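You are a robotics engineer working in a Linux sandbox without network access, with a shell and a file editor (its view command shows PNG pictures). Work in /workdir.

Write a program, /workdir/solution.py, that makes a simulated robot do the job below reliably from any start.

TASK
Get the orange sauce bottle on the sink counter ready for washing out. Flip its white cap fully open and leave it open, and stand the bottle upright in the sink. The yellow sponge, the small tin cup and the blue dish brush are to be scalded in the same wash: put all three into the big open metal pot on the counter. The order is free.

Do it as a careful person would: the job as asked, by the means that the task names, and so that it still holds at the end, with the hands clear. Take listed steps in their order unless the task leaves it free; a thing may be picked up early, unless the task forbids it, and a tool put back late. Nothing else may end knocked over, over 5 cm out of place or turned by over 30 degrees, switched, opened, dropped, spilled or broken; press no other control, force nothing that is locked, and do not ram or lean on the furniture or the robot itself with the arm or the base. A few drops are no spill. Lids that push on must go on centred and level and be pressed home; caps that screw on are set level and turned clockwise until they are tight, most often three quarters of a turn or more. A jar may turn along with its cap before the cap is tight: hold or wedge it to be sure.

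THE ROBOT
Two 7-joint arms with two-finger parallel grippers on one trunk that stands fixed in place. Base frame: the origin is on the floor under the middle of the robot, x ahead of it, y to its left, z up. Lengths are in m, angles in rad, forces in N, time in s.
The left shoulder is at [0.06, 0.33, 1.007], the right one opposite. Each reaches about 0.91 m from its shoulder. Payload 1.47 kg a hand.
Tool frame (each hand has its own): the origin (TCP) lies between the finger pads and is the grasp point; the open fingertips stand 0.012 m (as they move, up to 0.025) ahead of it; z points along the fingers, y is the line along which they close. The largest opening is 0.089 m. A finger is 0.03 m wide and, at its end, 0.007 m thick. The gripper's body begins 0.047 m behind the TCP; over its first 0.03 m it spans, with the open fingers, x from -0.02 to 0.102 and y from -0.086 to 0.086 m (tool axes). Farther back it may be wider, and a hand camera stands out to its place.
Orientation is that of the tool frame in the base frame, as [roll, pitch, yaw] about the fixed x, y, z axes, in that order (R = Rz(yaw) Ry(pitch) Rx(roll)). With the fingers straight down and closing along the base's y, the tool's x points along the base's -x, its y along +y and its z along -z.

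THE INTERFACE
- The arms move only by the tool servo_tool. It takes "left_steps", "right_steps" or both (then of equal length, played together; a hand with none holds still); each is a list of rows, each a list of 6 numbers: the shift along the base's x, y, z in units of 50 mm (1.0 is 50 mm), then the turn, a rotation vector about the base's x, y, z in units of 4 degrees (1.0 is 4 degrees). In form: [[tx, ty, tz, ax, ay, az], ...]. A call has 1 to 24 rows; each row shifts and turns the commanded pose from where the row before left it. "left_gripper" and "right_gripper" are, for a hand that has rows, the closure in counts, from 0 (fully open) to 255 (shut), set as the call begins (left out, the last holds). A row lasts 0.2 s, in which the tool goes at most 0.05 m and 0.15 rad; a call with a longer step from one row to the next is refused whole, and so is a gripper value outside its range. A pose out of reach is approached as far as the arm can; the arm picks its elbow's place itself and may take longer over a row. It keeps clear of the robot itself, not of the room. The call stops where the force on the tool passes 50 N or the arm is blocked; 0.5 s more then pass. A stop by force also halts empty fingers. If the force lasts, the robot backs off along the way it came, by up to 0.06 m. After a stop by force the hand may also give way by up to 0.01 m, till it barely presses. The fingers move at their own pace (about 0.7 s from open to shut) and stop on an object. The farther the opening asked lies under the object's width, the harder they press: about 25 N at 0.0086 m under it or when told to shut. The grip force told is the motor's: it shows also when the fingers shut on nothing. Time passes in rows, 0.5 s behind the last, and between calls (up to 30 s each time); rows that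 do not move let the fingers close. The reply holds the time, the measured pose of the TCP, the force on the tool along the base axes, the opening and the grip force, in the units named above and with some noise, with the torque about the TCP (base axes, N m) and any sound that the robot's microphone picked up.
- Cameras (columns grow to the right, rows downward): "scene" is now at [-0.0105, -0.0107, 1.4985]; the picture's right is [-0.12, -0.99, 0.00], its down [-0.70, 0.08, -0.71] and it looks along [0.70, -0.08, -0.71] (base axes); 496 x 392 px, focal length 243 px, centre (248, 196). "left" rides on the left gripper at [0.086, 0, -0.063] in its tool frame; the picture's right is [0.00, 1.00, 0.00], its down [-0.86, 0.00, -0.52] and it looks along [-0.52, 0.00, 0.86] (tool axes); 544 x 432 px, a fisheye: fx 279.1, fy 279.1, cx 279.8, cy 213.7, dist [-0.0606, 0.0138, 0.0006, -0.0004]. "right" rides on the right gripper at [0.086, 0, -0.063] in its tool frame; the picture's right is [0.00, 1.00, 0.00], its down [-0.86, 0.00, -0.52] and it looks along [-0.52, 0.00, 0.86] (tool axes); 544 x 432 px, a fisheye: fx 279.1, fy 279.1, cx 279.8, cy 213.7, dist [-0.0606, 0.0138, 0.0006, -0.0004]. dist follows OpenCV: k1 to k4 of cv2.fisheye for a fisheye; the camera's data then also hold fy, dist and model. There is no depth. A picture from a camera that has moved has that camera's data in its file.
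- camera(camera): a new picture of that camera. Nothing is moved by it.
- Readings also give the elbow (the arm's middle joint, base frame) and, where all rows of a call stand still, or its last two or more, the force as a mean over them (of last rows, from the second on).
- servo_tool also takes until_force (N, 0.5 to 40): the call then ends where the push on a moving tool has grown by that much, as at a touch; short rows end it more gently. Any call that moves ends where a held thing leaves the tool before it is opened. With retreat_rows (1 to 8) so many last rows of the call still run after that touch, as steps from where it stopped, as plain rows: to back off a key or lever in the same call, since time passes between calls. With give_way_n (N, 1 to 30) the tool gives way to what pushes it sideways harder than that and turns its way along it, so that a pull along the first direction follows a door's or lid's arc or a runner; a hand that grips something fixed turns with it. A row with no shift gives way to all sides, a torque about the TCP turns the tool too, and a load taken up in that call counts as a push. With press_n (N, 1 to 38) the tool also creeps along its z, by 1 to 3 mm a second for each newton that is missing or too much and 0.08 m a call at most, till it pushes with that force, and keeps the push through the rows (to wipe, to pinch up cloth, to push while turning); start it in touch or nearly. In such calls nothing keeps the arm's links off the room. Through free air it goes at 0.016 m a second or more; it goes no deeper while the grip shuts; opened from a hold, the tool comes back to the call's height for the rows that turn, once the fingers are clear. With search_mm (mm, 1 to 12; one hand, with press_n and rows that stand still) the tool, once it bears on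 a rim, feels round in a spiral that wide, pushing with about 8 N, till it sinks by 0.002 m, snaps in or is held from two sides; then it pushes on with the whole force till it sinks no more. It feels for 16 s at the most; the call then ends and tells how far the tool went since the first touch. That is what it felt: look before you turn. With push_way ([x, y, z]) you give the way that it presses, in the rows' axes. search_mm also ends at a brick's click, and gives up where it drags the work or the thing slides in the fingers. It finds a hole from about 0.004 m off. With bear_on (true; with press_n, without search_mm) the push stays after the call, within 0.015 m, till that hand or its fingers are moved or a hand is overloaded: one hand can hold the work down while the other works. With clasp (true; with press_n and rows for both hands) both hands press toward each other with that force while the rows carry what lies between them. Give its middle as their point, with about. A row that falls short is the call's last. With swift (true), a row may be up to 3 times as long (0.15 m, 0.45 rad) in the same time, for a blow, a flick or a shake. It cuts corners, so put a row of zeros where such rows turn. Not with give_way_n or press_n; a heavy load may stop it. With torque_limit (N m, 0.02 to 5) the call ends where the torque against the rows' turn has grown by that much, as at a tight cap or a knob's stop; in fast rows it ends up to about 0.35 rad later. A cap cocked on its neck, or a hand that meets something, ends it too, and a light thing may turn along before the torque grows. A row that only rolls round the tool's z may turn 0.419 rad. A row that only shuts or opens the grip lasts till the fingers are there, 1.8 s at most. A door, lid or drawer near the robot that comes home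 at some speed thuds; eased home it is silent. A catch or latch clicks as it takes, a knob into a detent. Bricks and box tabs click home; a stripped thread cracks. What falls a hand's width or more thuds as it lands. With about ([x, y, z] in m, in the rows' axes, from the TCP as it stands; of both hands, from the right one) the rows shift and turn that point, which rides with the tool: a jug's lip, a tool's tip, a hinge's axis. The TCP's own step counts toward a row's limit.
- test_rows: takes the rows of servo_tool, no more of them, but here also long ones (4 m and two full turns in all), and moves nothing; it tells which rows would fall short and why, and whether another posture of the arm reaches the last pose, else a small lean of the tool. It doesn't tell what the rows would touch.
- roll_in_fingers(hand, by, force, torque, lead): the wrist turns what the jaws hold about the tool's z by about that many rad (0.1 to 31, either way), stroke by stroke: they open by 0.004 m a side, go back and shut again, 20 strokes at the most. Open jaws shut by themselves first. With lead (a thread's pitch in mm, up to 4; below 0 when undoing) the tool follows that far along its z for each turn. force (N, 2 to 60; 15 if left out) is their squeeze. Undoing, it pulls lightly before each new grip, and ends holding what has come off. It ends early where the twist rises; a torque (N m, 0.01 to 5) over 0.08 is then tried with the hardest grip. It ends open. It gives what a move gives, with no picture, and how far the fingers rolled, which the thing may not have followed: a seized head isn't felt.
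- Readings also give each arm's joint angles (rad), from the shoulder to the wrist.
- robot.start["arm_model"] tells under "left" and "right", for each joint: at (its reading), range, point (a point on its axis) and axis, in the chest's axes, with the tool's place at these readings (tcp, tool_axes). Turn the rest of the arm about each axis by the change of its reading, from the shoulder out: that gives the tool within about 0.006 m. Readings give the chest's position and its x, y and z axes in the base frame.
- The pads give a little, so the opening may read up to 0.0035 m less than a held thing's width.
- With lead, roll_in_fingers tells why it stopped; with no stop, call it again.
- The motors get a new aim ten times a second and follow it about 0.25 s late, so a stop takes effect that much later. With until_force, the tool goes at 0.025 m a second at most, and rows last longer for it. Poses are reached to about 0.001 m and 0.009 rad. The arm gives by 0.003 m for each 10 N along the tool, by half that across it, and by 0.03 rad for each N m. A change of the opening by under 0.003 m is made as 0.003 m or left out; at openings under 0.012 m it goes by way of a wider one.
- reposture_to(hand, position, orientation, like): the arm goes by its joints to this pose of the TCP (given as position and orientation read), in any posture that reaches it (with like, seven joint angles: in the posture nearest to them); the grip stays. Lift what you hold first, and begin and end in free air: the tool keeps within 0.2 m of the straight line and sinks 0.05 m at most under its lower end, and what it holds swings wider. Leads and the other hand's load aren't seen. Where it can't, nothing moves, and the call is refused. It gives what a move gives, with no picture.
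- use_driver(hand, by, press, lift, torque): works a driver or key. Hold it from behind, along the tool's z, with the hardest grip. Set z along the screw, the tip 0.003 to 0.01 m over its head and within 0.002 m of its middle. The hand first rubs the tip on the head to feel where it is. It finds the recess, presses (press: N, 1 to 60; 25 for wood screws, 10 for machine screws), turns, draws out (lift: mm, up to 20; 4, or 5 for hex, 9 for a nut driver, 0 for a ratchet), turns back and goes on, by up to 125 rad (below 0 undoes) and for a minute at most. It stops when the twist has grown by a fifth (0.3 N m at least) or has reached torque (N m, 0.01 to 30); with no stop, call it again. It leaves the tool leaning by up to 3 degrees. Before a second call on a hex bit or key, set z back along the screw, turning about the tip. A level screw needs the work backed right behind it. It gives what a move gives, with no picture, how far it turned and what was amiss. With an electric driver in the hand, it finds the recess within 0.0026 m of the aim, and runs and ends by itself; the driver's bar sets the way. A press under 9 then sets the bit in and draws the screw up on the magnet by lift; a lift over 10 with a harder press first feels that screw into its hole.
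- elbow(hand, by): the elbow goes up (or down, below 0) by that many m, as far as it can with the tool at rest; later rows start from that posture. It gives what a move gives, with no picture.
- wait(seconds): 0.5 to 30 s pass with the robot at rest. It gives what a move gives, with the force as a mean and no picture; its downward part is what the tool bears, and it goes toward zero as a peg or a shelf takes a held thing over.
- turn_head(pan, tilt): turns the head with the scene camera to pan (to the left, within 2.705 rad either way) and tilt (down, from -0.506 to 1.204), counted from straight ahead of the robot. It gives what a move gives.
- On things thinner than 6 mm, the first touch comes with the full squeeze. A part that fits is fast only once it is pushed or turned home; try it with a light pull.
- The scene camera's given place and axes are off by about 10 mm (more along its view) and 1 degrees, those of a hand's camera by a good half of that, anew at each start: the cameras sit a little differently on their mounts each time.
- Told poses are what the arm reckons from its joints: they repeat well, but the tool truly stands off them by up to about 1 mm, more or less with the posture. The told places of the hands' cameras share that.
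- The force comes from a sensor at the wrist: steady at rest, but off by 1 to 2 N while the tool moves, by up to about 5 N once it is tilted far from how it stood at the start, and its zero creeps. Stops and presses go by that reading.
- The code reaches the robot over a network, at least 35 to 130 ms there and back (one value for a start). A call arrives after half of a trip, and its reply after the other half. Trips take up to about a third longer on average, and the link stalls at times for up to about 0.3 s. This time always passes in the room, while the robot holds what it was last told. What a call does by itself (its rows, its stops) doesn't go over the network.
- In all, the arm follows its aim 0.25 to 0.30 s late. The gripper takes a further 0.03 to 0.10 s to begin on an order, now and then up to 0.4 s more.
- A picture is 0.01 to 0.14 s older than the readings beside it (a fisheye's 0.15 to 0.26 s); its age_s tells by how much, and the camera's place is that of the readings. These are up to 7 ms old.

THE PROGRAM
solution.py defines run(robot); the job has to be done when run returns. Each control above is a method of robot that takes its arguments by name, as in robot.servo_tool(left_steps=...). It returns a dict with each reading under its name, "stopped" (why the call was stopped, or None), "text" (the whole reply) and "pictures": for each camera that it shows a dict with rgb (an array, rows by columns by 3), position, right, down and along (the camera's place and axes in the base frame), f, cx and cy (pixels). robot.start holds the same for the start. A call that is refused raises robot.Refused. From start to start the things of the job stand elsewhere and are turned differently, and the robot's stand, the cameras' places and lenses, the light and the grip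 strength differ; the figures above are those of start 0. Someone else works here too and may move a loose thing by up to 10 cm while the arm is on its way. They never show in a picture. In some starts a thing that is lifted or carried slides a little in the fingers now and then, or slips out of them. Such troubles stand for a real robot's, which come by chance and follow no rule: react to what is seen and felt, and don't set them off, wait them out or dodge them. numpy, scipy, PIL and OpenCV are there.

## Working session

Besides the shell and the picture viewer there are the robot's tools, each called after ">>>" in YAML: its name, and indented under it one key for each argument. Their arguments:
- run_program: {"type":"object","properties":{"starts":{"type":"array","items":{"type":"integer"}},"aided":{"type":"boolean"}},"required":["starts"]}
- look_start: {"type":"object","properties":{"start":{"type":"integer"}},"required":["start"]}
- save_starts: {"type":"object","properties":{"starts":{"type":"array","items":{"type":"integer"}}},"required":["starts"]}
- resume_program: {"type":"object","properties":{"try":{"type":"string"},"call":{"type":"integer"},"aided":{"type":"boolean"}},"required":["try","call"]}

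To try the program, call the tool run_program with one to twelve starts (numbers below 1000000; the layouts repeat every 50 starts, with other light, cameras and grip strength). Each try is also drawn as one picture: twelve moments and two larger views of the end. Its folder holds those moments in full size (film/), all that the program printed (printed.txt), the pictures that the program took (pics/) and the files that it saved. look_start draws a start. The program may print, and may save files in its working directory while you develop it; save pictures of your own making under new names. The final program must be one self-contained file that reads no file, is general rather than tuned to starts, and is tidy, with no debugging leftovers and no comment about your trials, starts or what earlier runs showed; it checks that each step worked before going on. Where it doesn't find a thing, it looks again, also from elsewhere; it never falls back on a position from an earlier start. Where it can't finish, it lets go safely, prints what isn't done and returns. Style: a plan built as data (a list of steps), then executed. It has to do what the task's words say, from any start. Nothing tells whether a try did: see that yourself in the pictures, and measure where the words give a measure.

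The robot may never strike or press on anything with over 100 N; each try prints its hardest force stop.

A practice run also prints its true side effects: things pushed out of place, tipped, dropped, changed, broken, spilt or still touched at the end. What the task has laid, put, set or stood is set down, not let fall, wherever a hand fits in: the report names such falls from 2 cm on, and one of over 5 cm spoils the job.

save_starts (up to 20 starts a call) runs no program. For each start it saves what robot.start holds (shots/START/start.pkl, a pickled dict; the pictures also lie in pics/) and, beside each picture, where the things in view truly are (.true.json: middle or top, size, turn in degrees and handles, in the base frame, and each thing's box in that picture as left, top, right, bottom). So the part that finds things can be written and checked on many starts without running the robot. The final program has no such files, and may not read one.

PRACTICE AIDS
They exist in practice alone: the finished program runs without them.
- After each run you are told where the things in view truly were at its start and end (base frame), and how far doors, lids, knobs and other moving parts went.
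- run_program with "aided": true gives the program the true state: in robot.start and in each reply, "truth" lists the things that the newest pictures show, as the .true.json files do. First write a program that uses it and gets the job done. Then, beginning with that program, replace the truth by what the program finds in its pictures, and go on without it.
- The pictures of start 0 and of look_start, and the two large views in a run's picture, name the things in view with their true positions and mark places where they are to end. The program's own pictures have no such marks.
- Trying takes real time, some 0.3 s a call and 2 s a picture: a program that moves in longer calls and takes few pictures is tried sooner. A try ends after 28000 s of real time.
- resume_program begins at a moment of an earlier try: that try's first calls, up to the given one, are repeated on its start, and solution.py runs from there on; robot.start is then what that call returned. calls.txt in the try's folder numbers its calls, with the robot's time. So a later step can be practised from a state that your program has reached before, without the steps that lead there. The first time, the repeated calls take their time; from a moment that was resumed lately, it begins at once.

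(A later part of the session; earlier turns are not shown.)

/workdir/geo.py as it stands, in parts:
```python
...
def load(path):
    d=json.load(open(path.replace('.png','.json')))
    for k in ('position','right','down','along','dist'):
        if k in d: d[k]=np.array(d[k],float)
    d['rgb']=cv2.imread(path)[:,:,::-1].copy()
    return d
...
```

```bash
cd /workdir; cat src/z_debug.py ed.py dv.py fake.py lg.sh sheet.py
```

```text
import pickle as _pk, time as _tm, traceback as _tb
np.set_printoptions(suppress=True, linewidth=200, precision=4)
_N = [0]
_LOG = open('log.txt', 'w')
def log(*a): print(*a, file=_LOG, flush=True)
def _d(h, p): return f"{p.position.round(4)} side {p.camera_side():.0f} turn {wrist_turn(h,p):.0f} lean {np.degrees(p.lean()[:2]).round()} reach {spare_reach(h,p):.3f}"
def _t(t): return f"{t.name} {t.position.round(4)} yaw {t.yaw:.1f} lid {t.lid_angle:.0f}"
_look = Body.look
def look(self, hand):
    v = _look(self, hand); _N[0] += 1
    _pk.dump({k: x for k, x in v.__dict__.items() if k != 'maps'}, open(f'v{_N[0]:02d}.pkl', 'wb'))
    log(f'  view {_N[0]} {hand}')
    return v
Body.look = look
_call = Body.call
def call(self, control, **a):
    r = _call(self, control, **a); R = self.reading
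    h = a.get('hand') or ('left' if 'left_steps' in a else 'right' if 'right_steps' in a else None)
    if h:
        extra = [l for l in R['text'].split('\n') if not l.startswith(('left', 'right', 'chest', 'head', 'clock'))]
        log(f"  {R['clock']:.1f} {control[:5]} {h} n={len(a.get(h+'_steps', []))} g={a.get(h+'_gripper')} u={a.get('until_force')} -> {_d(h, self.pose(h))} F {R[h+'_wrist_force']} w {R[h+'_width']} gf {R[h+'_grasp_force']} q {np.round(R[h+'_joint angles'],2)}", *[e[:150] for e in extra])
    return r
Body.call = call
_force = Body.force
def force(self, hand):
    f = _force(self, hand); log('  force', hand, f); return f
Body.force = force
_survey = Job.survey
def survey(self):
    t = _tm.time(); _survey(self); r = self.room
    log('SURVEY sink', r.sink, 'pot', r.pot - r.sink, {k: np.round(v * 1000, 1) for k, v in self.body.mounts.items()}, round(_tm.time() - t))
    for x in r.things.values(): log('   ', _t(x), 'rel', (x.position - r.sink).round(3))
    print('survey', r.sink.round(3), [(k, (x.position - r.sink).round(3).tolist(), round(x.yaw)) for k, x in r.things.items()])
Job.survey = survey
_confirm = Job.confirm
def confirm(self, name, views):
    k = self.known(name); t = k.fitted(views)
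    log('CONFIRM', _t(t), 'shift', ((t.position - k.position) * 1000).round(1), round(wrap(t.yaw - k.yaw), 1), 'cert', [round(t.certainty([v]), 2) for v in views])
    return _confirm(self, name, views)
Job.confirm = confirm
_watch = Job.watch
def watch(self, view, target):
    r = self.room
    log('WATCH', [(n, round(view.shows(t.points()), 2), bool(r.views_of(t, [view])), round(t.fitted([view]).certainty([view]), 2)) for n, t in r.things.items() if n != target and n not in self.potted], 'pot left', pot_has_left(r.pot, view))
    return _watch(self, view, target)
Job.watch = watch
_cap = cap_as_seen
def cap_as_seen(b, views):
    r = _cap(b, views)
    log('CAP', _t(r), 'tab', [round(tab_support(replace(r, yaw=r.yaw + h), [v]), 1) for v in views for h in (0, 180)])
    print('cap', round(r.yaw), r.lid_angle)
    return r
_carry = Job.carry
def carry(self, hand, load, way, *a, **k):
    log('CARRY', hand, _t(load.thing), '\n    grasp', _d(hand, load.pose_for(load.thing)), '\n    end', _d(hand, way[-1]), 'tilt', round(load.carried_by(way[-1])[1]))
    _carry(self, hand, load, way, *a, **k)
    log('SET', _t(self.room.things[load.thing.name]))
Job.carry = carry
PLAN = [(t, getattr(Job, f.__name__), *a) for t, f, *a in PLAN]
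_init = Trouble.__init__
def init(self, *a):
    _init(self, *a); log('TROUBLE', *a)
Trouble.__init__ = init
_run = run
def run(robot):
    t = _tm.time()
    try: _run(robot)
    except Exception: log(_tb.format_exc()); print(_tb.format_exc()[-900:])
    print('real', round(_tm.time() - t), 'views', _N[0])
def sub(f,a,b):
    f='/workdir/src/'+f; s=open(f).read(); assert s.count(a)==1,(f,a,s.count(a)); open(f,'w').write(s.replace(a,b))
import glob,pickle,time,sys
for f in sorted(glob.glob('/workdir/src/[a-y]_*.py')): exec(compile(open(f).read(),f,'exec'))
from geo import save,tile
np.set_printoptions(suppress=True,linewidth=200,precision=4)
CAL=pickle.load(open('tmp/cal12.pkl','rb'))
CAMS={'l':'left','r':'right','s':'scene'}
def V(s,n):
    c=pickle.load(open(f'runs/011_start{s}/{n}.pkl','rb'))
    return View(CAMS[n[0]],c,(*c['tool'],0.089) if 'tool' in c else None).mount(CAL[s][1][CAMS[n[0]]])
def RV(run,n,mount=None):
    d=glob.glob(f'runs/{run}')[0]; v=View.__new__(View); v.__dict__.update(pickle.load(open(f'{d}/v{n:02d}.pkl','rb'))); v.maps={}
    if mount is not None: v.mount(mount[v.camera])
    return v
ALL='l0 l1 l2 l3 r0 r1 r2 r3'.split()
def bright(v): return (255*(v.rgb/255.)**0.7).astype(np.uint8)
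def show(v,parts,size=120,k=3,centre=None):
    uv=np.vstack([v.outline(p)[0] for p in parts]); c=np.round(uv.mean(0) if centre is None else v.project(centre)).astype(int)-size//2
    im=cv2.warpAffine(bright(v),np.array([[k,0,-c[0]*k],[0,k,-c[1]*k]],float),(size*k,size*k),flags=cv2.INTER_CUBIC)
    for p in uv: cv2.circle(im,tuple(np.round((p-c)*k).astype(int).tolist()),1,(0,255,0),-1)
    return im
from dv import *
import xlib
TH=pickle.load(open('tmp/things.pkl','rb'))
def desc(h,p): return f"{p.position.round(3)} side {p.camera_side():.0f} turn {wrist_turn(h,p):.0f} lean {np.degrees(p.lean()[:2]).round()} reach {spare_reach(h,p):.3f}"
class FB(Body):
    def __init__(s): s.p=dict(PARK); s.w={'left':OPEN,'right':OPEN}; s.trail={'left':[],'right':[]}; s.held=None; s.len=0; s.minreach=1; s.mounts={}
    def pose(s,h): return s.p[h]
    def width(s,h): return s.w[h]
    def force(s,h): return np.zeros(3)
    def look(s,h): return None
    def jaws(s,h,o): s.w[h]=max(o,s.held or 0); s.held=None; return s.w[h]
    def reposture(s,h,p): s.p[h]=p
    def follow(s,h,poses,step=0.03,spin=7,touch=None):
        st=steps_along(h,[s.p[h],*poses],max(step,0.01),spin); s.trail[h]+=[s.p[h]]+st; s.p[h]=poses[-1]; s.len+=len(st)
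        s.minreach=min(s.minreach,*(spare_reach(h,p) for p in st))
        return step==0.001
class FJ(Job):
    verbose=True
    def survey(s): pass
    def confirm(s,name,views):
        s.body.held=np.mean(GRIPS[name].widths); return s.known(name)
    def watch(s,*a): pass
    def holds(s,*a): return True
    def lower(s,h,way,early): s.body.follow(h,way)
    def hold_bottle(s):
        s.body.jaws('left',OPEN); s.body.w['left']=OPEN; b=s.known('bottle'); s.go('left',side_hold(b).backed(HOVER)); s.body.follow('left',[side_hold(b)])
    def carry(s,h,load,way,*a,**k):
        if s.verbose:
            th,tilt=load.carried_by(way[-1])
            print('  ',load.thing.name,h,'grasp',desc(h,load.pose_for(load.thing)),'\n        end',desc(h,way[-1]),'tilt %.0f'%tilt,'rel',(th.position-s.room.sink).round(3))
        Job.carry(s,h,load,way,*a,**k)
import dv
dv.cap_as_seen=lambda b,v:b
def mk(s):
    T=TH[s]; room=Room(T['sink']); room.pot=T['pot']; room.handles=130
    for n in ('bottle','brush','sponge'): room.things[n]=Thing(n,*T[n])
    room.things['cup']=Thing('cup',T['sink']+[-0.025,0.542,0],0)
    j=FJ.__new__(FJ); Job.__init__(j,type('R',(),{'start':None})); j.body=FB(); j.room=room
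    return j
def play(j):
    bad=[]
    for title,f,*a in PLAN:
        try: getattr(j,f.__name__)(*a)
        except Trouble as t:
            bad.append(f'{title}: {t}'); j.body=FB()
    return bad
if __name__=='__main__':
    for s in map(int,sys.argv[1:]):
        t=time.time(); j=mk(s); print('== start',s,j.room.sink); bad=play(j); print(bad,'minreach %.3f'%j.body.minreach,round(time.time()-t))
#!/bin/sh
# usage: lg.sh run from to
sed -e 's/np.float64//g' -e 's/ g=None//' -e 's/ u=None//' -e 's/  */ /g' -e 's/ reach / r /' -e 's/ servo / /' -e 's/ q \[[^]]*\]//' -e 's/stopped in row \([0-9]*\) ([a-z]* hand): the force on the tool changed.*/TOUCH \1/' /workdir/runs/$1/log.txt | awk '/SURVEY/{s=1} s' | sed -n "${2:-1},${3:-400}p" | cut -c1-230
from dv import *
run=sys.argv[1]; ns=[]
for a in sys.argv[2:]:
    ns+=list(range(int(a.split('-')[0]),int(a.split('-')[-1])+1))
ims=[]
for n in ns:
    try: im=bright(RV(run,n))
    except FileNotFoundError: continue
    if len(ns)>6: im=cv2.resize(im,None,fx=0.66,fy=0.66,interpolation=cv2.INTER_AREA)
    cv2.putText(im,str(n),(4,20),0,0.7,(0,255,0),2); ims.append(im)
save('tmp/a.png',tile(ims,4 if len(ns)>6 else 3))
```

```bash
cd /workdir; ls runs runs/014_start0 | head -90; ./lg.sh 014_start0 1 260
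```

```text
runs:
001_start0
003_start0
004_start0
005_start0
006_start0
007_start0
008_start0
009_start0
010_start0
011_start0
011_start1
011_start10
011_start11
011_start2
011_start3
011_start4
011_start5
011_start6
011_start7
011_start8
011_start9
012_start0
013_start0
013_start1
013_start4
014_start0
014_start1
014_start2
014_start4

runs/014_start0:
calls.txt
film
film.png
log.txt
pics
printed.txt
solution.py
v01.pkl
v02.pkl
v03.pkl
v04.pkl
v05.pkl
v06.pkl
v07.pkl
v08.pkl
v09.pkl
v10.pkl
v11.pkl
v12.pkl
v13.pkl
v14.pkl
v15.pkl
v16.pkl
v17.pkl
v18.pkl
v19.pkl
v20.pkl
v21.pkl
v22.pkl
v23.pkl
v24.pkl
v25.pkl
v26.pkl
v27.pkl
v28.pkl
v29.pkl
v30.pkl
v31.pkl
v32.pkl
v33.pkl
v34.pkl
v35.pkl
v36.pkl
v37.pkl
v38.pkl
v39.pkl
v40.pkl
v41.pkl
v42.pkl
v43.pkl
v44.pkl
v45.pkl
v46.pkl
v47.pkl
SURVEY sink [ 0.716 -0.274 0.831] pot [0.0081 0.3577 0. ] {'left': array([ 0.6, 4.6, -3.6, -2.2, 5.1, -6.8]), 'right': array([ 0.7, 7.4, 5.3, 10.6, 6.5, 2.6])} 104
 bottle [0.5302 0.2291 0.831 ] yaw -90.1 lid 0 rel [-0.186 0.503 0. ]
 brush [0.4867 0.0414 0.831 ] yaw 84.6 lid 0 rel [-0.229 0.315 0. ]
 sponge [ 0.5291 -0.4917 0.831 ] yaw 59.5 lid 0 rel [-0.187 -0.218 0. ]
 cup [0.6912 0.2661 0.831 ] yaw 0.0 lid 0 rel [-0.025 0.54 0. ]
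CARRY right sponge [ 0.5291 -0.4917 0.831 ] yaw 59.5 lid 0 
 grasp [ 0.53 -0.4902 0.8606] side 59 turn 74 lean [-9. 5.] r 0.196 
 end [ 0.507 -0.1512 0.8606] side 90 turn 64 lean [-10. 0.] r 0.203 tilt 0
 68.0 right n=1 g=8 -> [ 0.3498 -0.3194 1.1497] side -0 turn -4 lean [ -0. -31.] r 0.311 F [0.3, -0.1, 0.2] w 0.086 gf 0.0
 71.7 right n=15 -> [ 0.5373 -0.4669 1.0607] side 71 turn 87 lean [-0. -0.] r 0.125 F [0.0, 0.5, 0.2] w 0.086 gf 0.1
 view 9 right
WATCH [('bottle', 0.0, False, 0.0), ('brush', 0.0, False, 0.0), ('cup', 0.0, False, 0.0)] pot left False
CONFIRM sponge [ 0.5318 -0.4916 0.831 ] yaw 61.6 lid 0 shift [2.7 0.1 0. ] 2.1 cert [(0.56)]
 74.7 right n=5 -> [ 0.5364 -0.4798 0.9297] side 59 turn 73 lean [-8. 5.] r 0.171 F [0.3, 0.4, 0.5] w 0.086 gf 0.0
 view 10 right
CONFIRM sponge [ 0.5319 -0.4918 0.831 ] yaw 61.3 lid 0 shift [ 0.1 -0.2 0. ] -0.2 cert [(0.55), (0.54)]
 76.9 right n=1 -> [ 0.5382 -0.4816 0.9155] side 61 turn 75 lean [-9. 5.] r 0.176 F [-0.1, -0.1, 0.2] w 0.086 gf 0.1
 80.0 right n=12 u=4.0 -> [ 0.5326 -0.4899 0.86 ] side 62 turn 76 lean [-9. 5.] r 0.195 F [0.4, 0.1, 0.4] w 0.086 gf 0.1
 81.2 right n=1 g=123 -> [ 0.5328 -0.4901 0.8618] side 62 turn 76 lean [-9. 5.] r 0.195 F [-0.4, 0.4, 2.5] w 0.0489 gf 7.0
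 view 11 right
 83.8 right n=4 -> [ 0.5326 -0.4898 0.8751] side 62 turn 76 lean [-9. 5.] r 0.192 F [0.1, 0.2, -0.2] w 0.048 gf 5.6
 87.8 right n=17 -> [ 0.5074 -0.1519 0.8751] side 90 turn 64 lean [-10. -0.] r 0.200 F [0.7, -0.2, 0.1] w 0.048 gf 6.1
 view 12 right
 90.1 right n=2 u=4.0 -> [ 0.5073 -0.1515 0.8719] side 90 turn 65 lean [-10. 0.] r 0.200 F [0.2, 0.0, -0.1] w 0.048 gf 5.7
 92.2 right n=12 u=3.0 -> [ 0.5073 -0.1508 0.864 ] side 90 turn 65 lean [-10. 0.] r 0.201 F [-0.1, 0.0, 1.5] w 0.0484 gf 5.8 TOUCH 7
 93.4 right n=1 g=8 -> [ 0.5072 -0.1508 0.864 ] side 90 turn 65 lean [-10. 0.] r 0.201 F [0.2, 0.1, 0.2] w 0.0864 gf 0.0
 95.8 right n=5 -> [ 0.5087 -0.1388 0.9314] side 90 turn 63 lean [-10. 0.] r 0.175 F [0.0, 0.5, 0.1] w 0.0864 gf 0.1
SET sponge [ 0.5072 -0.1526 0.831 ] yaw 90.3 lid 0
CARRY left sponge [ 0.5072 -0.1526 0.831 ] yaw 90.3 lid 0 
 grasp [ 0.5072 -0.1526 0.8583] side -90 turn -43 lean [ 0. -0.] r 0.050 
 end [0.7011 0.1329 0.8701] side -64 turn -44 lean [11. 4.] r 0.002 tilt 12
 101.8 right n=18 -> [ 0.3502 -0.32 1.1496] side 0 turn -3 lean [ 0. -31.] r 0.311 F [0.0, 0.3, 0.2] w 0.0864 gf 0.0
 102.7 repos right n=0 -> [ 0.3499 -0.3202 1.1493] side 0 turn -3 lean [ 0. -31.] r 0.311 F [0.0, 0.2, 0.1] w 0.0864 gf 0.2
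 104.0 left n=1 g=8 -> [0.3592 0.4002 1.1501] side -0 turn -20 lean [ -0. -31.] r 0.300 F [-0.9, -0.2, 0.8] w 0.086 gf 0.1
 108.3 left n=18 -> [ 0.4943 -0.0989 1.0546] side -77 turn -37 lean [-21. -5.] r 0.110 F [-0.4, -0.1, 0.4] w 0.086 gf 0.0
 view 13 left
WATCH [('bottle', 0.0, False, 0.0), ('brush', 0.92, True, (0.64)), ('cup', 0.0, False, 0.0)] pot left False
CONFIRM sponge [ 0.5105 -0.152 0.831 ] yaw 89.7 lid 0 shift [3.3 0.6 0. ] -0.6 cert [(0.46)]
 111.5 left n=5 -> [ 0.507 -0.152 0.9286] side -89 turn -42 lean [ 0. -0.] r 0.035 F [-0.2, 0.0, 0.0] w 0.086 gf 0.0
 view 14 left
CONFIRM sponge [ 0.5102 -0.1559 0.831 ] yaw 89.2 lid 0 shift [-0.3 -3.9 0. ] -0.5 cert [(0.43), (0.52)]
 113.7 left n=1 -> [ 0.5101 -0.1558 0.9148] side -91 turn -44 lean [-0. -0.] r 0.035 F [-0.2, 0.1, 0.2] w 0.086 gf 0.0
 116.7 left n=12 u=4.0 -> [ 0.5104 -0.1559 0.8576] side -91 turn -44 lean [0. 0.] r 0.044 F [0.0, 0.0, 0.5] w 0.086 gf 0.0
 118.0 left n=1 g=123 -> [ 0.5112 -0.1568 0.8604] side -91 turn -44 lean [-0. 0.] r 0.044 F [-0.3, 0.2, 3.2] w 0.0489 gf 6.6
 view 15 left
 120.6 left n=4 -> [ 0.5106 -0.1563 0.8726] side -91 turn -44 lean [0. 0.] r 0.042 F [-0.1, 0.1, -0.1] w 0.048 gf 5.4
 126.1 left n=24 -> [0.6321 0.0145 1.0726] side -73 turn -41 lean [ 4. -12.] r 0.021 F [-0.4, -0.5, 0.3] w 0.048 gf 5.6
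 128.2 left n=7 -> [0.7143 0.1262 1.0706] side -64 turn -42 lean [ 10. -16.] r 0.009 F [-0.5, -0.1, 0.3] w 0.048 gf 5.5
 view 16 left
 134.9 left n=24 u=4.0 -> [0.7214 0.1228 0.9705] side -64 turn -42 lean [12. -9.] r 0.008 F [-0.4, 0.0, 0.5] w 0.048 gf 6.0
 140.0 left n=22 u=4.0 -> [0.7005 0.1334 0.8824] side -63 turn -43 lean [11. 4.] r -0.001 F [0.0, 0.1, 0.1] w 0.048 gf 5.6
 143.0 left n=13 u=3.0 -> [0.701 0.1332 0.8656] side -64 turn -44 lean [11. 4.] r 0.003 F [-0.4, 0.7, 1.8] w 0.0484 gf 6.0 TOUCH 12
 144.2 left n=1 g=8 -> [0.7006 0.1333 0.8653] side -64 turn -44 lean [11. 4.] r 0.003 F [-0.1, 0.2, 0.2] w 0.0864 gf 0.0
 148.3 left n=17 -> [0.7138 0.126 1.0705] side -64 turn -42 lean [ 11. -16.] r 0.009 F [-0.4, -0.1, 0.2] w 0.0864 gf 0.0
SET sponge [0.699 0.1384 0.835 ] yaw 116.5 lid 0
 view 17 left
CARRY left cup [0.6912 0.2661 0.831 ] yaw 0.0 lid 0 
 grasp [0.6919 0.2678 0.872 ] side 70 turn 70 lean [-19. 7.] r 0.044 
 end [0.6985 0.0322 0.8772] side 63 turn 83 lean [-19. 8.] r 0.001 tilt 2
 152.6 left n=1 g=0 -> [0.7139 0.126 1.0705] side -64 turn -42 lean [ 11. -16.] r 0.009 F [-0.6, -0.2, 0.3] w 0.0864 gf 0.0
 156.8 left n=18 -> [0.6584 0.2213 1.0703] side 54 turn 71 lean [ 18. -13.] r 0.066 F [-0.4, 0.0, 0.0] w 0.0864 gf 0.1
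 view 18 left
WATCH [('bottle', 0.13, False, 0.39), ('brush', 0.59, True, (0.73))] pot left False
CONFIRM cup [0.6928 0.2666 0.831 ] yaw 0.0 lid 0 shift [1.5 0.5 0. ] 0.0 cert [(0.96)]
 161.2 left n=11 -> [0.699 0.2907 0.937 ] side 70 turn 68 lean [-19. 7.] r 0.021 F [-0.1, 0.3, -0.1] w 0.0864 gf 0.1
 view 19 left
CONFIRM cup [0.6924 0.2677 0.831 ] yaw 0.0 lid 0 shift [-0.4 1.1 0. ] 0.0 cert [(0.89), (0.54)]
 163.2 left n=1 -> [0.7005 0.2877 0.9253] side 70 turn 68 lean [-19. 7.] r 0.022 F [-0.2, 0.2, 0.1] w 0.0864 gf 0.1
 166.3 left n=12 u=4.0 -> [0.6933 0.2696 0.8719] side 70 turn 70 lean [-19. 7.] r 0.042 F [-0.1, 0.0, 0.1] w 0.0864 gf 0.0
 167.8 left n=1 g=255 -> [0.6934 0.2694 0.872 ] side 70 turn 70 lean [-19. 7.] r 0.041 F [-0.1, 0.2, 0.2] w 0.0764 gf 25.1
 view 20 left
 170.4 left n=4 -> [0.6934 0.2704 0.8876] side 70 turn 70 lean [-19. 7.] r 0.039 F [0.0, -0.1, -0.6] w 0.0764 gf 25.1
 175.9 left n=24 -> [0.7035 0.0762 1.0894] side 64 turn 79 lean [-26. -7.] r 0.013 F [-0.2, 0.2, -0.1] w 0.076 gf 24.7
 177.1 left n=2 -> [0.7057 0.039 1.0893] side 64 turn 81 lean [-28. -7.] r 0.007 F [-0.4, 0.0, -0.3] w 0.076 gf 24.8
 view 21 left
 183.7 left n=24 u=4.0 -> [0.712 0.0376 0.9894] side 63 turn 81 lean [-25. -1.] r 0.008 F [-0.6, -0.2, -0.6] w 0.076 gf 25.0
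 188.9 left n=23 u=4.0 -> [0.6989 0.0316 0.889 ] side 63 turn 83 lean [-19. 8.] r -0.000 F [-0.2, 0.0, -0.5] w 0.076 gf 24.8
 190.9 left n=12 u=3.0 -> [0.6982 0.0324 0.8821] side 63 turn 83 lean [-19. 8.] r 0.001 F [-0.4, 0.3, 0.6] w 0.076 gf 25.1 TOUCH 7
 191.9 left n=1 g=0 -> [0.6982 0.0324 0.8821] side 63 turn 83 lean [-19. 8.] r 0.001 F [-0.1, 0.1, 0.2] w 0.0883 gf 0.0
 195.8 left n=16 -> [0.7061 0.0392 1.09 ] side 64 turn 81 lean [-28. -7.] r 0.005 F [-0.5, -0.2, 0.3] w 0.0883 gf 0.0
SET cup [0.6982 0.0297 0.835 ] yaw -6.3 lid 0
 view 22 left
CARRY left brush [0.4867 0.0414 0.831 ] yaw 84.6 lid 0 
 grasp [0.4859 0.0331 0.8647] side 85 turn 130 lean [40. -4.] r 0.085 
 end [0.7256 0.0846 0.9277] side 5 turn 26 lean [ 0. -9.] r 0.024 tilt 31
 199.7 left n=1 g=97 -> [0.7059 0.039 1.0896] side 63 turn 81 lean [-28. -7.] r 0.007 F [-0.6, 0.1, 0.2] w 0.0556 gf 0.0
 202.5 left n=11 -> [ 0.483 -0.0149 1.0605] side 86 turn 131 lean [22. -2.] r 0.030 F [-0.5, 0.2, 0.1] w 0.0556 gf 0.0
 view 23 left
WATCH [('bottle', 0.14, False, 0.38)] pot left False
CONFIRM brush [0.488 0.0413 0.831 ] yaw 84.6 lid 0 shift [ 1.3 -0. 0. ] 0.0 cert [(0.74)]
 205.6 left n=5 -> [ 0.4816 -0.0122 0.9189] side 85 turn 134 lean [40. -4.] r 0.044 F [-0.1, 0.0, 1.2] w 0.0556 gf 0.0
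 view 24 left
CONFIRM brush [0.4882 0.0413 0.831 ] yaw 84.6 lid 0 shift [ 0.1 -0. 0. ] -0.0 cert [(0.74), (0.59)]
 207.7 left n=1 -> [ 0.4844 -0.0037 0.9078] side 85 turn 133 lean [40. -4.] r 0.053 F [-0.7, 0.4, 0.3] w 0.0556 gf 0.1
 210.8 left n=12 u=4.0 -> [0.487 0.0347 0.8646] side 84 turn 130 lean [40. -4.] r 0.086 F [-0.7, 0.4, 0.3] w 0.0556 gf 0.0
 212.0 left n=1 g=255 -> [0.4869 0.0345 0.8642] side 84 turn 130 lean [40. -4.] r 0.086 F [-0.6, 0.3, 0.4] w 0.0204 gf 24.9
 view 25 left
 214.6 left n=4 -> [0.4869 0.0341 0.8793] side 84 turn 130 lean [40. -4.] r 0.085 F [-0.9, 0.5, -0.6] w 0.0204 gf 25.8
 220.1 left n=24 -> [0.549 0.0544 1.1229] side 52 turn 88 lean [18. -9.] r 0.031 F [-0.7, -0.1, -0.6] w 0.0204 gf 24.9
 223.9 left n=16 -> [0.714 0.0993 1.1232] side 5 turn 22 lean [-14. -15.] r 0.008 F [-0.9, -0.3, -0.5] w 0.0204 gf 24.8
 view 26 left
 230.5 left n=24 u=4.0 -> [0.7211 0.0961 1.0206] side 5 turn 22 lean [-11. -7.] r 0.007 F [-0.5, 0.1, -0.7] w 0.0204 gf 24.7
 234.7 left n=18 u=4.0 -> [0.7263 0.0852 0.9408] side 5 turn 26 lean [-0. -9.] r 0.020 F [-0.3, -0.2, -0.2] w 0.0204 gf 24.7
 236.9 left n=13 u=3.0 -> [0.7264 0.0849 0.9297] side 5 turn 26 lean [-0. -9.] r 0.023 F [0.3, -0.2, -0.1] w 0.0204 gf 24.7 TOUCH 8
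 238.2 left n=1 g=97 -> [0.7252 0.085 0.9308] side 5 turn 26 lean [-0. -9.] r 0.023 F [-0.5, 0.0, 0.1] w 0.0552 gf 0.0
 242.0 left n=16 -> [0.7142 0.0999 1.1225] side 5 turn 22 lean [-14. -15.] r 0.010 F [-0.6, -0.1, 0.2] w 0.0552 gf 0.0
SET brush [0.7164 0.0834 0.835 ] yaw 4.6 lid 0
 view 27 left
 245.6 left n=8 -> [0.5203 0.2256 1.1339] side 18 turn 31 lean [0. 0.] r 0.095 F [-0.7, 0.1, 0.3] w 0.0552 gf 0.1
 view 28 left
 249.1 left n=7 -> [0.4402 0.1996 1.0894] side 18 turn 53 lean [ 14. -43.] r 0.313 F [-1.4, -0.4, 0.7] w 0.0552 gf 0.0
 view 29 left
 254.9 left n=20 -> [0.5345 0.2196 1.1334] side 108 turn 121 lean [-0. -0.] r 0.085 F [-0.5, -0.2, 0.0] w 0.0552 gf 0.0
 view 30 left
CONFIRM bottle [0.5308 0.2287 0.831 ] yaw -92.1 lid 0 shift [ 0.6 -0.4 0. ] -2.0 cert [(0.74), (0.58), (0.58)]
CAP bottle [0.5308 0.2287 0.831 ] yaw -92.1 lid 0 tab [(7.1), (-13.2), (11.4), (-13.5), (-11.6), (-0.5)]
CARRY left bottle [0.5308 0.2287 0.831 ] yaw -92.1 lid 0 
 grasp [0.5308 0.2287 1.0289] side -92 turn -80 lean [ 0. -0.] r 0.153 
 end [0.527 0.007 1.0289] side -140 turn -105 lean [ 0. -0.] r 0.079 tilt 0
 257.7 left n=1 g=54 -> [0.5342 0.2192 1.1333] side 108 turn 121 lean [-0. -0.] r 0.085 F [-0.6, -0.1, -0.2] w 0.07 gf 0.1
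 263.2 left n=24 -> [0.527 0.2074 1.1793] side -55 turn -40 lean [ 0. -0.] r 0.057 F [-0.7, 0.1, 0.0] w 0.07 gf 0.0
 265.2 left n=7 -> [0.5259 0.2035 1.1915] side -102 turn -87 lean [0. 0.] r 0.047 F [-0.6, 0.1, -0.2] w 0.07 gf 0.0
 view 31 left
WATCH [] pot left False
CONFIRM bottle [0.5296 0.2276 0.831 ] yaw -87.2 lid 0 shift [-1.2 -1.1 0. ] 4.9 cert [(0.62)]
 268.0 left n=4 -> [0.5301 0.2289 1.099 ] side -92 turn -80 lean [0. 0.] r 0.111 F [-0.7, 0.1, 0.0] w 0.07 gf 0.1
 view 32 left
CONFIRM bottle [0.5295 0.2278 0.831 ] yaw -88.8 lid 0 shift [-0.1 0.2 0. ] -1.5 cert [(0.61), (0.68)]
 270.2 left n=1 -> [0.5299 0.2277 1.0846] side -89 turn -76 lean [0. 0.] r 0.121 F [-0.6, 0.1, 0.0] w 0.07 gf 0.0
 273.2 left n=12 u=4.0 -> [0.5303 0.2278 1.0287] side -89 turn -76 lean [0. 0.] r 0.153 F [-0.4, 0.0, 0.0] w 0.07 gf 0.0
 275.8 left n=1 g=255 -> [0.53 0.228 1.0289] side -89 turn -77 lean [-0. -0.] r 0.155 F [-0.2, 0.2, -0.1] w 0.0396 gf 24.7
 view 33 left
 278.2 left n=3 -> [0.53 0.2282 1.0444] side -89 turn -77 lean [-0. -0.] r 0.146 F [-0.6, -0.1, -6.1] w 0.0396 gf 24.5
 282.6 left n=19 -> [0.526 0.007 1.0449] side -140 turn -105 lean [ 0. -0.] r 0.073 F [-0.6, 0.0, -6.1] w 0.0396 gf 24.9
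 view 34 left
 284.8 left n=2 u=4.0 -> [0.5277 0.0069 1.0402] side -140 turn -106 lean [ 0. -0.] r 0.074 F [-0.6, 0.0, -6.0] w 0.0396 gf 24.7
 287.3 left n=12 u=3.0 -> [0.5267 0.0072 1.0288] side -140 turn -106 lean [-0. -0.] r 0.080 F [-0.7, -0.2, -5.2] w 0.0396 gf 24.6 TOUCH 9
 289.3 left n=1 g=54 -> [0.5265 0.0069 1.0273] side -140 turn -105 lean [-0. -0.] r 0.081 F [-0.5, -0.1, 0.1] w 0.07 gf 0.0
 290.9 left n=5 -> [0.5265 0.007 1.0977] side -140 turn -106 lean [-0. -0.] r 0.044 F [-0.4, 0.0, -0.4] w 0.07 gf 0.0
SET bottle [0.5269 0.007 0.831 ] yaw -140.2 lid 0
 view 35 left
CONFIRM bottle [0.5266 0.0084 0.831 ] yaw -140.9 lid 0 shift [-0.3 1.5 0. ] -0.7 cert [(0.8)]
 293.2 left n=1 g=0 -> [0.5265 0.0071 1.0979] side -140 turn -106 lean [-0. -0.] r 0.044 F [-0.5, 0.0, -0.3] w 0.0888 gf 0.1
 298.8 left n=24 -> [0.4805 0.0642 1.0982] side -58 turn -37 lean [-57. -47.] r 0.375 F [-2.0, -0.1, 0.9] w 0.0888 gf 0.1
 301.1 left n=8 -> [0.4776 0.0701 0.9432] side -51 turn -31 lean [-62. -50.] r 0.386 F [-2.2, -0.2, 1.0] w 0.0888 gf 0.0
 view 36 left
CONFIRM bottle [0.5268 0.0086 0.831 ] yaw -142.1 lid 0 shift [0.1 0.2 0. ] -1.1 cert [(0.8), (0.63)]
 303.3 left n=1 -> [0.4825 0.065 0.942 ] side -51 turn -31 lean [-63. -49.] r 0.378 F [-2.1, 0.0, 0.7] w 0.0888 gf 0.0
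 306.5 left n=13 u=3.0 -> [0.5201 0.0171 0.9314] side -52 turn -28 lean [-63. -49.] r 0.320 F [-2.3, 0.0, 0.9] w 0.0888 gf 0.0
 308.2 left n=1 g=255 -> [0.5203 0.0178 0.9316] side -52 turn -28 lean [-63. -49.] r 0.320 F [-1.9, 0.5, 1.1] w 0.05 gf 25.0
 309.9 right n=1 g=255 -> [ 0.35 -0.3199 1.1494] side 0 turn -3 lean [ 0. -31.] r 0.311 F [0.0, -0.2, 0.2] w 0.0 gf 19.8
 313.3 right n=13 -> [ 0.4486 -0.0526 1.0114] side 38 turn 4 lean [ 44. -57.] r 0.421 F [0.1, -0.1, 0.1] w 0.0 gf 20.3
 view 37 right
 316.1 right n=5 -> [ 0.4808 -0.0273 1.0114] side 38 turn 3 lean [ 44. -57.] r 0.380 F [0.0, 0.1, 0.1] w 0.0 gf 20.0
 319.8 right n=16 u=2.0 -> [ 0.4907 -0.0195 1.0114] side 38 turn 3 lean [ 44. -57.] r 0.367 F [-0.3, -0.5, 0.3] w 0.0 gf 20.4 TOUCH 15
 325.2 right n=24 -> [ 0.4954 -0.0167 1.0529] side 38 turn 3 lean [ 32. -41.] r 0.315 F [0.1, 0.1, 0.2] w 0.0 gf 20.0
 330.6 right n=24 -> [0.5256 0.0087 1.0673] side 38 turn 2 lean [ 31. -39.] r 0.266 F [0.2, -0.1, 0.2] w 0.0 gf 19.7
 331.4 right n=1 -> [0.5273 0.0093 1.0686] side 38 turn 3 lean [ 31. -39.] r 0.263 F [-0.3, 0.1, 0.3] w 0.0 gf 19.9
 force right [ 0.16 -0.05 -0.23]
 333.9 right n=3 -> [0.531 0.0117 1.0664] side 38 turn 3 lean [ 31. -39.] r 0.260 F [-0.2, 0.0, 0.1] w 0.0 gf 20.3
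 force right [-0.14 0.01 0.08]
 336.1 right n=2 -> [0.5331 0.0137 1.0645] side 38 turn 3 lean [ 31. -40.] r 0.260 F [0.1, -0.1, 0.1] w 0.0 gf 20.6
 force right [ 0.07 -0.05 0.08]
 338.3 right n=2 -> [0.5348 0.0145 1.0633] side 38 turn 3 lean [ 31. -39.] r 0.257 F [0.2, 0.3, 0.3] w 0.0 gf 20.8
 force right [0.17 0.18 0.34]
 340.5 right n=2 -> [0.5371 0.0167 1.0628] side 38 turn 3 lean [ 31. -39.] r 0.254 F [0.3, 0.0, 0.1] w 0.0 gf 20.2
 force right [ 0.3 -0.06 0.19]
 342.7 right n=2 -> [0.5385 0.0177 1.0612] side 38 turn 3 lean [ 31. -39.] r 0.255 F [0.3, 0.1, 0.0] w 0.0 gf 20.6
 force right [0.37 0.08 0.02]
 344.9 right n=2 -> [0.5397 0.0191 1.059 ] side 38 turn 3 lean [ 31. -40.] r 0.254 F [-0.2, -0.8, 0.6] w 0.0 gf 20.6
 force right [-0.21 -0.44 0.49]
 347.1 right n=2 -> [0.542 0.0209 1.0582] side 38 turn 3 lean [ 31. -39.] r 0.250 F [0.0, 0.1, 0.4] w 0.0 gf 20.3
 force right [-0.06 0.02 0.46]
 349.3 right n=2 -> [0.5431 0.0207 1.0581] side 38 turn 3 lean [ 31. -39.] r 0.251 F [-1.5, -0.6, 3.0] w 0.0 gf 18.9
 force right [-1.62 -0.7 3.07]
 353.5 right n=11 -> [ 0.4814 -0.0271 1.1037] side 38 turn 3 lean [ 31. -39.] r 0.296 F [0.2, 0.1, 0.0] w 0.0 gf 20.2
 354.7 left n=1 g=0 -> [0.5203 0.0181 0.9315] side -52 turn -27 lean [-63. -49.] r 0.320 F [-2.0, -0.1, 0.9] w 0.0888 gf 0.0
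 356.3 left n=5 -> [0.4778 0.0723 0.9443] side -52 turn -33 lean [-63. -49.] r 0.387 F [-1.9, -0.2, 0.6] w 0.0888 gf 0.0
 360.4 left n=17 -> [0.3605 0.4012 1.1492] side 0 turn -20 lean [ -0. -31.] r 0.300 F [-1.3, -0.2, 0.0] w 0.0888 gf 0.0
 361.8 repos left n=0 -> [0.3601 0.4001 1.1497] side -0 turn -20 lean [ -0. -31.] r 0.300 F [-1.3, -0.4, 0.4] w 0.0888 gf 0.1
 363.4 right n=5 -> [ 0.4816 -0.0249 1.1204] side 36 turn -0 lean [ 13. -18.] r 0.164 F [0.4, -0.2, 0.4] w 0.0 gf 20.3
 view 38 right
 366.2 right n=4 -> [ 0.4506 -0.0467 1.0904] side 36 turn 0 lean [ 27. -37.] r 0.315 F [0.3, 0.0, -0.2] w 0.0 gf 20.2
 view 39 right
 369.5 right n=7 -> [0.5174 0.0019 1.1335] side 36 turn -0 lean [-0. 0.] r 0.024 F [0.5, 0.2, -0.1] w 0.0 gf 20.2
 view 40 right
CONFIRM bottle [0.5258 0.0088 0.831 ] yaw -139.5 lid 150 shift [-1. 0.2 0. ] 2.6 cert [(0.89), (0.71), (0.54)]
CAP bottle [0.5258 0.0088 0.831 ] yaw -139.5 lid 138 tab [(-14.1), (-8.3), (1.0), (-0.1), (-0.3), (1.0)]
CARRY right bottle [0.5258 0.0088 0.831 ] yaw -139.5 lid 138 
 grasp [0.5236 0.007 1.0286] side 41 turn 5 lean [ 10. -11.] r 0.142 
 end [ 0.6783 -0.2748 0.9016] side 16 turn 11 lean [ 4. -14.] r 0.142 tilt 0
 372.5 right n=1 g=54 -> [0.5174 0.0018 1.1337] side 36 turn -0 lean [-0. 0.] r 0.024 F [0.4, 0.3, 0.2] w 0.07 gf 0.0
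 374.1 right n=4 -> [ 0.4805 -0.0239 1.1852] side 36 turn -0 lean [ 13. -18.] r 0.119 F [0.5, 0.2, 0.3] w 0.07 gf 0.2
 view 41 right
WATCH [] pot left False
CONFIRM bottle [0.526 0.0092 0.831 ] yaw -141.4 lid 138 shift [0.2 0.4 0. ] -1.9 cert [(0.93)]
 376.8 right n=4 -> [ 0.51 -0.005 1.097] side 41 turn 5 lean [ 10. -12.] r 0.121 F [0.1, 0.3, 0.5] w 0.07 gf 0.1
 view 42 right
CONFIRM bottle [0.5261 0.0093 0.831 ] yaw -140.7 lid 138 shift [0.1 0.1 0. ] 0.7 cert [(0.93), (0.69)]
 379.0 right n=1 -> [ 0.5128 -0.0015 1.0829] side 40 turn 4 lean [ 9. -11.] r 0.123 F [0.4, 0.4, 0.5] w 0.07 gf 0.1
 382.0 right n=12 u=4.0 -> [0.5235 0.0075 1.0284] side 39 turn 3 lean [ 10. -12.] r 0.143 F [0.5, 0.2, 0.7] w 0.07 gf 0.0
 383.2 right n=1 g=255 -> [0.5233 0.0072 1.0285] side 39 turn 3 lean [ 10. -12.] r 0.144 F [0.8, -0.4, 0.5] w 0.0392 gf 24.5
 view 43 right
 385.6 right n=3 -> [0.523 0.008 1.0436] side 39 turn 3 lean [ 10. -12.] r 0.135 F [0.3, -0.1, -6.0] w 0.0392 gf 25.0
 391.1 right n=24 -> [ 0.6625 -0.2449 1.0433] side 18 turn 11 lean [ 5. -14.] r 0.102 F [0.5, 0.2, -5.9] w 0.0392 gf 24.7
 392.3 right n=3 -> [ 0.678 -0.274 1.0435] side 16 turn 11 lean [ 4. -15.] r 0.094 F [0.2, 0.4, -6.1] w 0.0392 gf 24.6
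 view 44 right
 399.7 right n=24 u=4.0 -> [ 0.6788 -0.2749 0.9339] side 15 turn 11 lean [ 4. -14.] r 0.132 F [0.3, 0.0, -5.8] w 0.0392 gf 24.8
 401.1 right n=4 u=4.0 -> [ 0.6778 -0.2746 0.9143] side 15 turn 11 lean [ 4. -14.] r 0.138 F [0.4, 0.2, -5.5] w 0.0392 gf 24.5
 403.6 right n=13 u=3.0 -> [ 0.6777 -0.2745 0.9025] side 15 turn 11 lean [ 4. -15.] r 0.143 F [0.7, 0.2, -4.5] w 0.0392 gf 25.2 TOUCH 9
 404.9 right n=1 g=54 -> [ 0.6778 -0.2745 0.9024] side 15 turn 11 lean [ 4. -15.] r 0.143 F [0.2, 0.3, 0.4] w 0.0696 gf 0.0
 406.6 right n=5 -> [ 0.6601 -0.2795 0.9698] side 15 turn 12 lean [ 4. -15.] r 0.140 F [0.5, 0.4, 0.0] w 0.0696 gf 0.1
SET bottle [ 0.6811 -0.2736 0.704 ] yaw -164.5 lid 138
 407.8 right n=3 -> [ 0.6252 -0.2788 0.993 ] side 5 turn 0 lean [ 2. -22.] r 0.196 F [0.1, 0.0, 0.5] w 0.0696 gf 0.0
 view 45 right
 410.5 right n=4 -> [ 0.5869 -0.2824 0.9626] side 5 turn -0 lean [ 4. -45.] r 0.329 F [0.7, -0.4, 0.2] w 0.0696 gf 0.0
 view 46 right
 414.6 right n=11 -> [ 0.6709 -0.2691 1.0078] side -25 turn -31 lean [ 0. -0.] r 0.048 F [-0.2, 0.0, 0.9] w 0.07 gf 0.1
 view 47 right
CONFIRM bottle [ 0.6803 -0.2749 0.704 ] yaw -162.4 lid 138 shift [-0.8 -1.2 0. ] 2.1 cert [(0.87), (0.62), (0.56)]
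CAP bottle [ 0.6803 -0.2749 0.704 ] yaw 17.6 lid 0 tab [(-5.9), (-13.0), (0.4), (-2.8), (-6.4), (1.6)]
 419.1 right n=12 -> [ 0.3503 -0.32 1.1492] side 0 turn -3 lean [ 0. -31.] r 0.312 F [0.6, 0.1, 0.0] w 0.0696 gf 0.0
 420.5 repos right n=0 -> [ 0.35 -0.3202 1.151 ] side 0 turn -3 lean [ 0. -31.] r 0.309 F [0.1, 0.4, 0.4] w 0.0696 gf 0.1
```

View /workdir/start0/pics/000_scene.png

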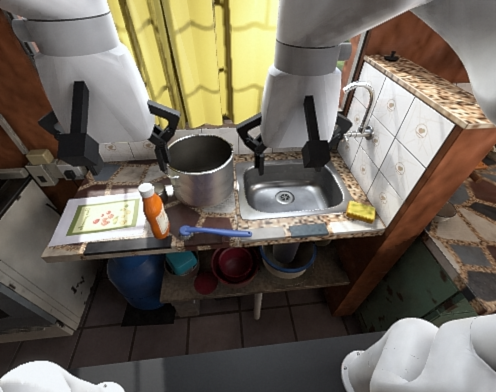

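```bash
cd /workdir; python3 sheet.py 014_start0 16 17 21 22 26 27; cat shots/0/pics/000_scene.true.json 2>/dev/null | head -60 || ls shots/0
```

```text
(no output)
```

View /workdir/tmp/a.png

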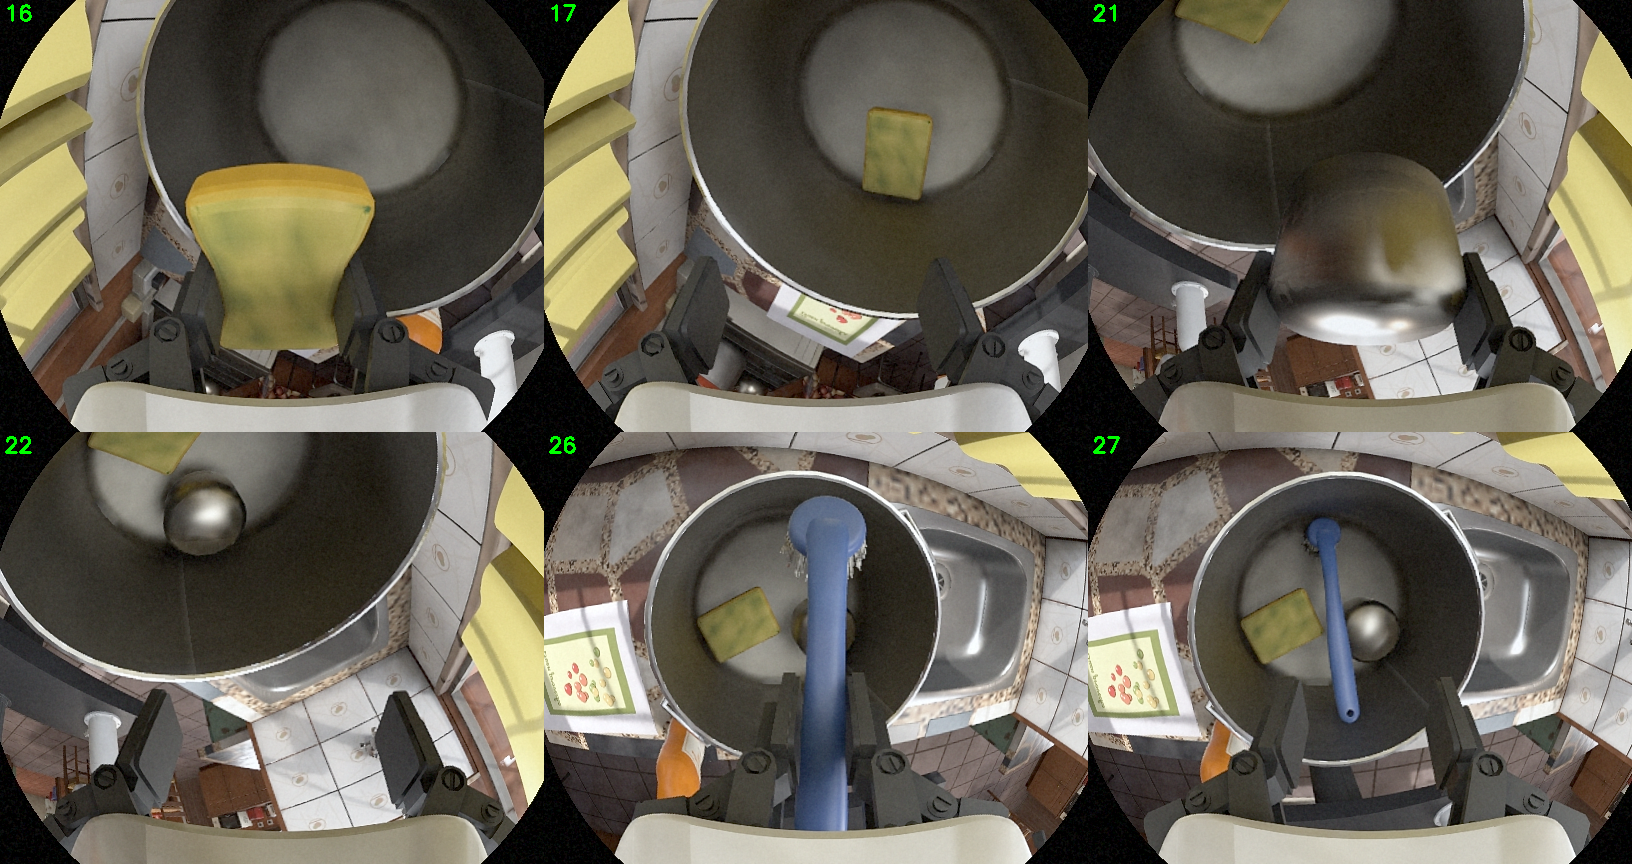

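```bash
cd /workdir; ls shots/0 shots/0/*| head -20; python3 - <<'E'
import json,glob
f=glob.glob('shots/0/**/*scene*.true.json',recursive=True)+glob.glob('pics/*true.json')
print(f[:3])
print(json.dumps(json.load(open(f[0])))[:1500])
E
for r in 014_start0 014_start1 014_start4 013_start0 013_start1 013_start4 014_start2; do echo $r; grep -B8 '^CAP' runs/$r/log.txt | grep -E 'view|^CAP' | cut -c1-70 | tr '\n' ' '; echo; done
```

```text
shots/0/start.pkl

shots/0:
pics
start.pkl

shots/0/pics:
000_left.json
000_left.png
000_right.json
000_right.png
000_scene.json
000_scene.png
[]
014_start0
  view 27 left   view 28 left   view 29 left   view 30 left CAP bottle [0.5308 0.2287 0.831 ] yaw -92.1 lid 0 tab [np.float64(7.1)   view 38 right   view 39 right   view 40 right CAP bottle [0.5258 0.0088 0.831 ] yaw -139.5 lid 138 tab [np.float64(-   view 45 right   view 46 right   view 47 right CAP bottle [ 0.6803 -0.2749  0.704 ] yaw 17.6 lid 0 tab [np.float64(-5 
014_start1
  view 27 left   view 28 left   view 29 left   view 30 left CAP bottle [0.5476 0.2851 0.8286] yaw 174.7 lid 0 tab [np.float64(8.0)   view 38 right   view 39 right   view 40 right CAP bottle [0.5788 0.1055 0.8286] yaw -139.7 lid 129 tab [np.float64(-   view 49 left   view 50 left   view 51 left CAP bottle [0.578  0.1076 0.8286] yaw -139.8 lid 138 tab [np.float64(-   view 59 right   view 60 right   view 61 right CAP bottle [0.5815 0.1059 0.8286] yaw -137.2 lid 138 tab [np.float64(-   view 66 right   view 67 right   view 68 right CAP bottle [ 0.7342 -0.174   0.7016] yaw -164.1 lid 126 tab [np.float6 
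014_start4
  view 44 left   view 45 left   view 46 left CAP bottle [0.4297 0.2799 0.8287] yaw -91.1 lid 0 tab [np.float64(5.8) 
013_start0

013_start1

013_start4

014_start2
Traceback (most recent call last):
  File "<stdin>", line 4, in <module>
IndexError: list index out of range
```

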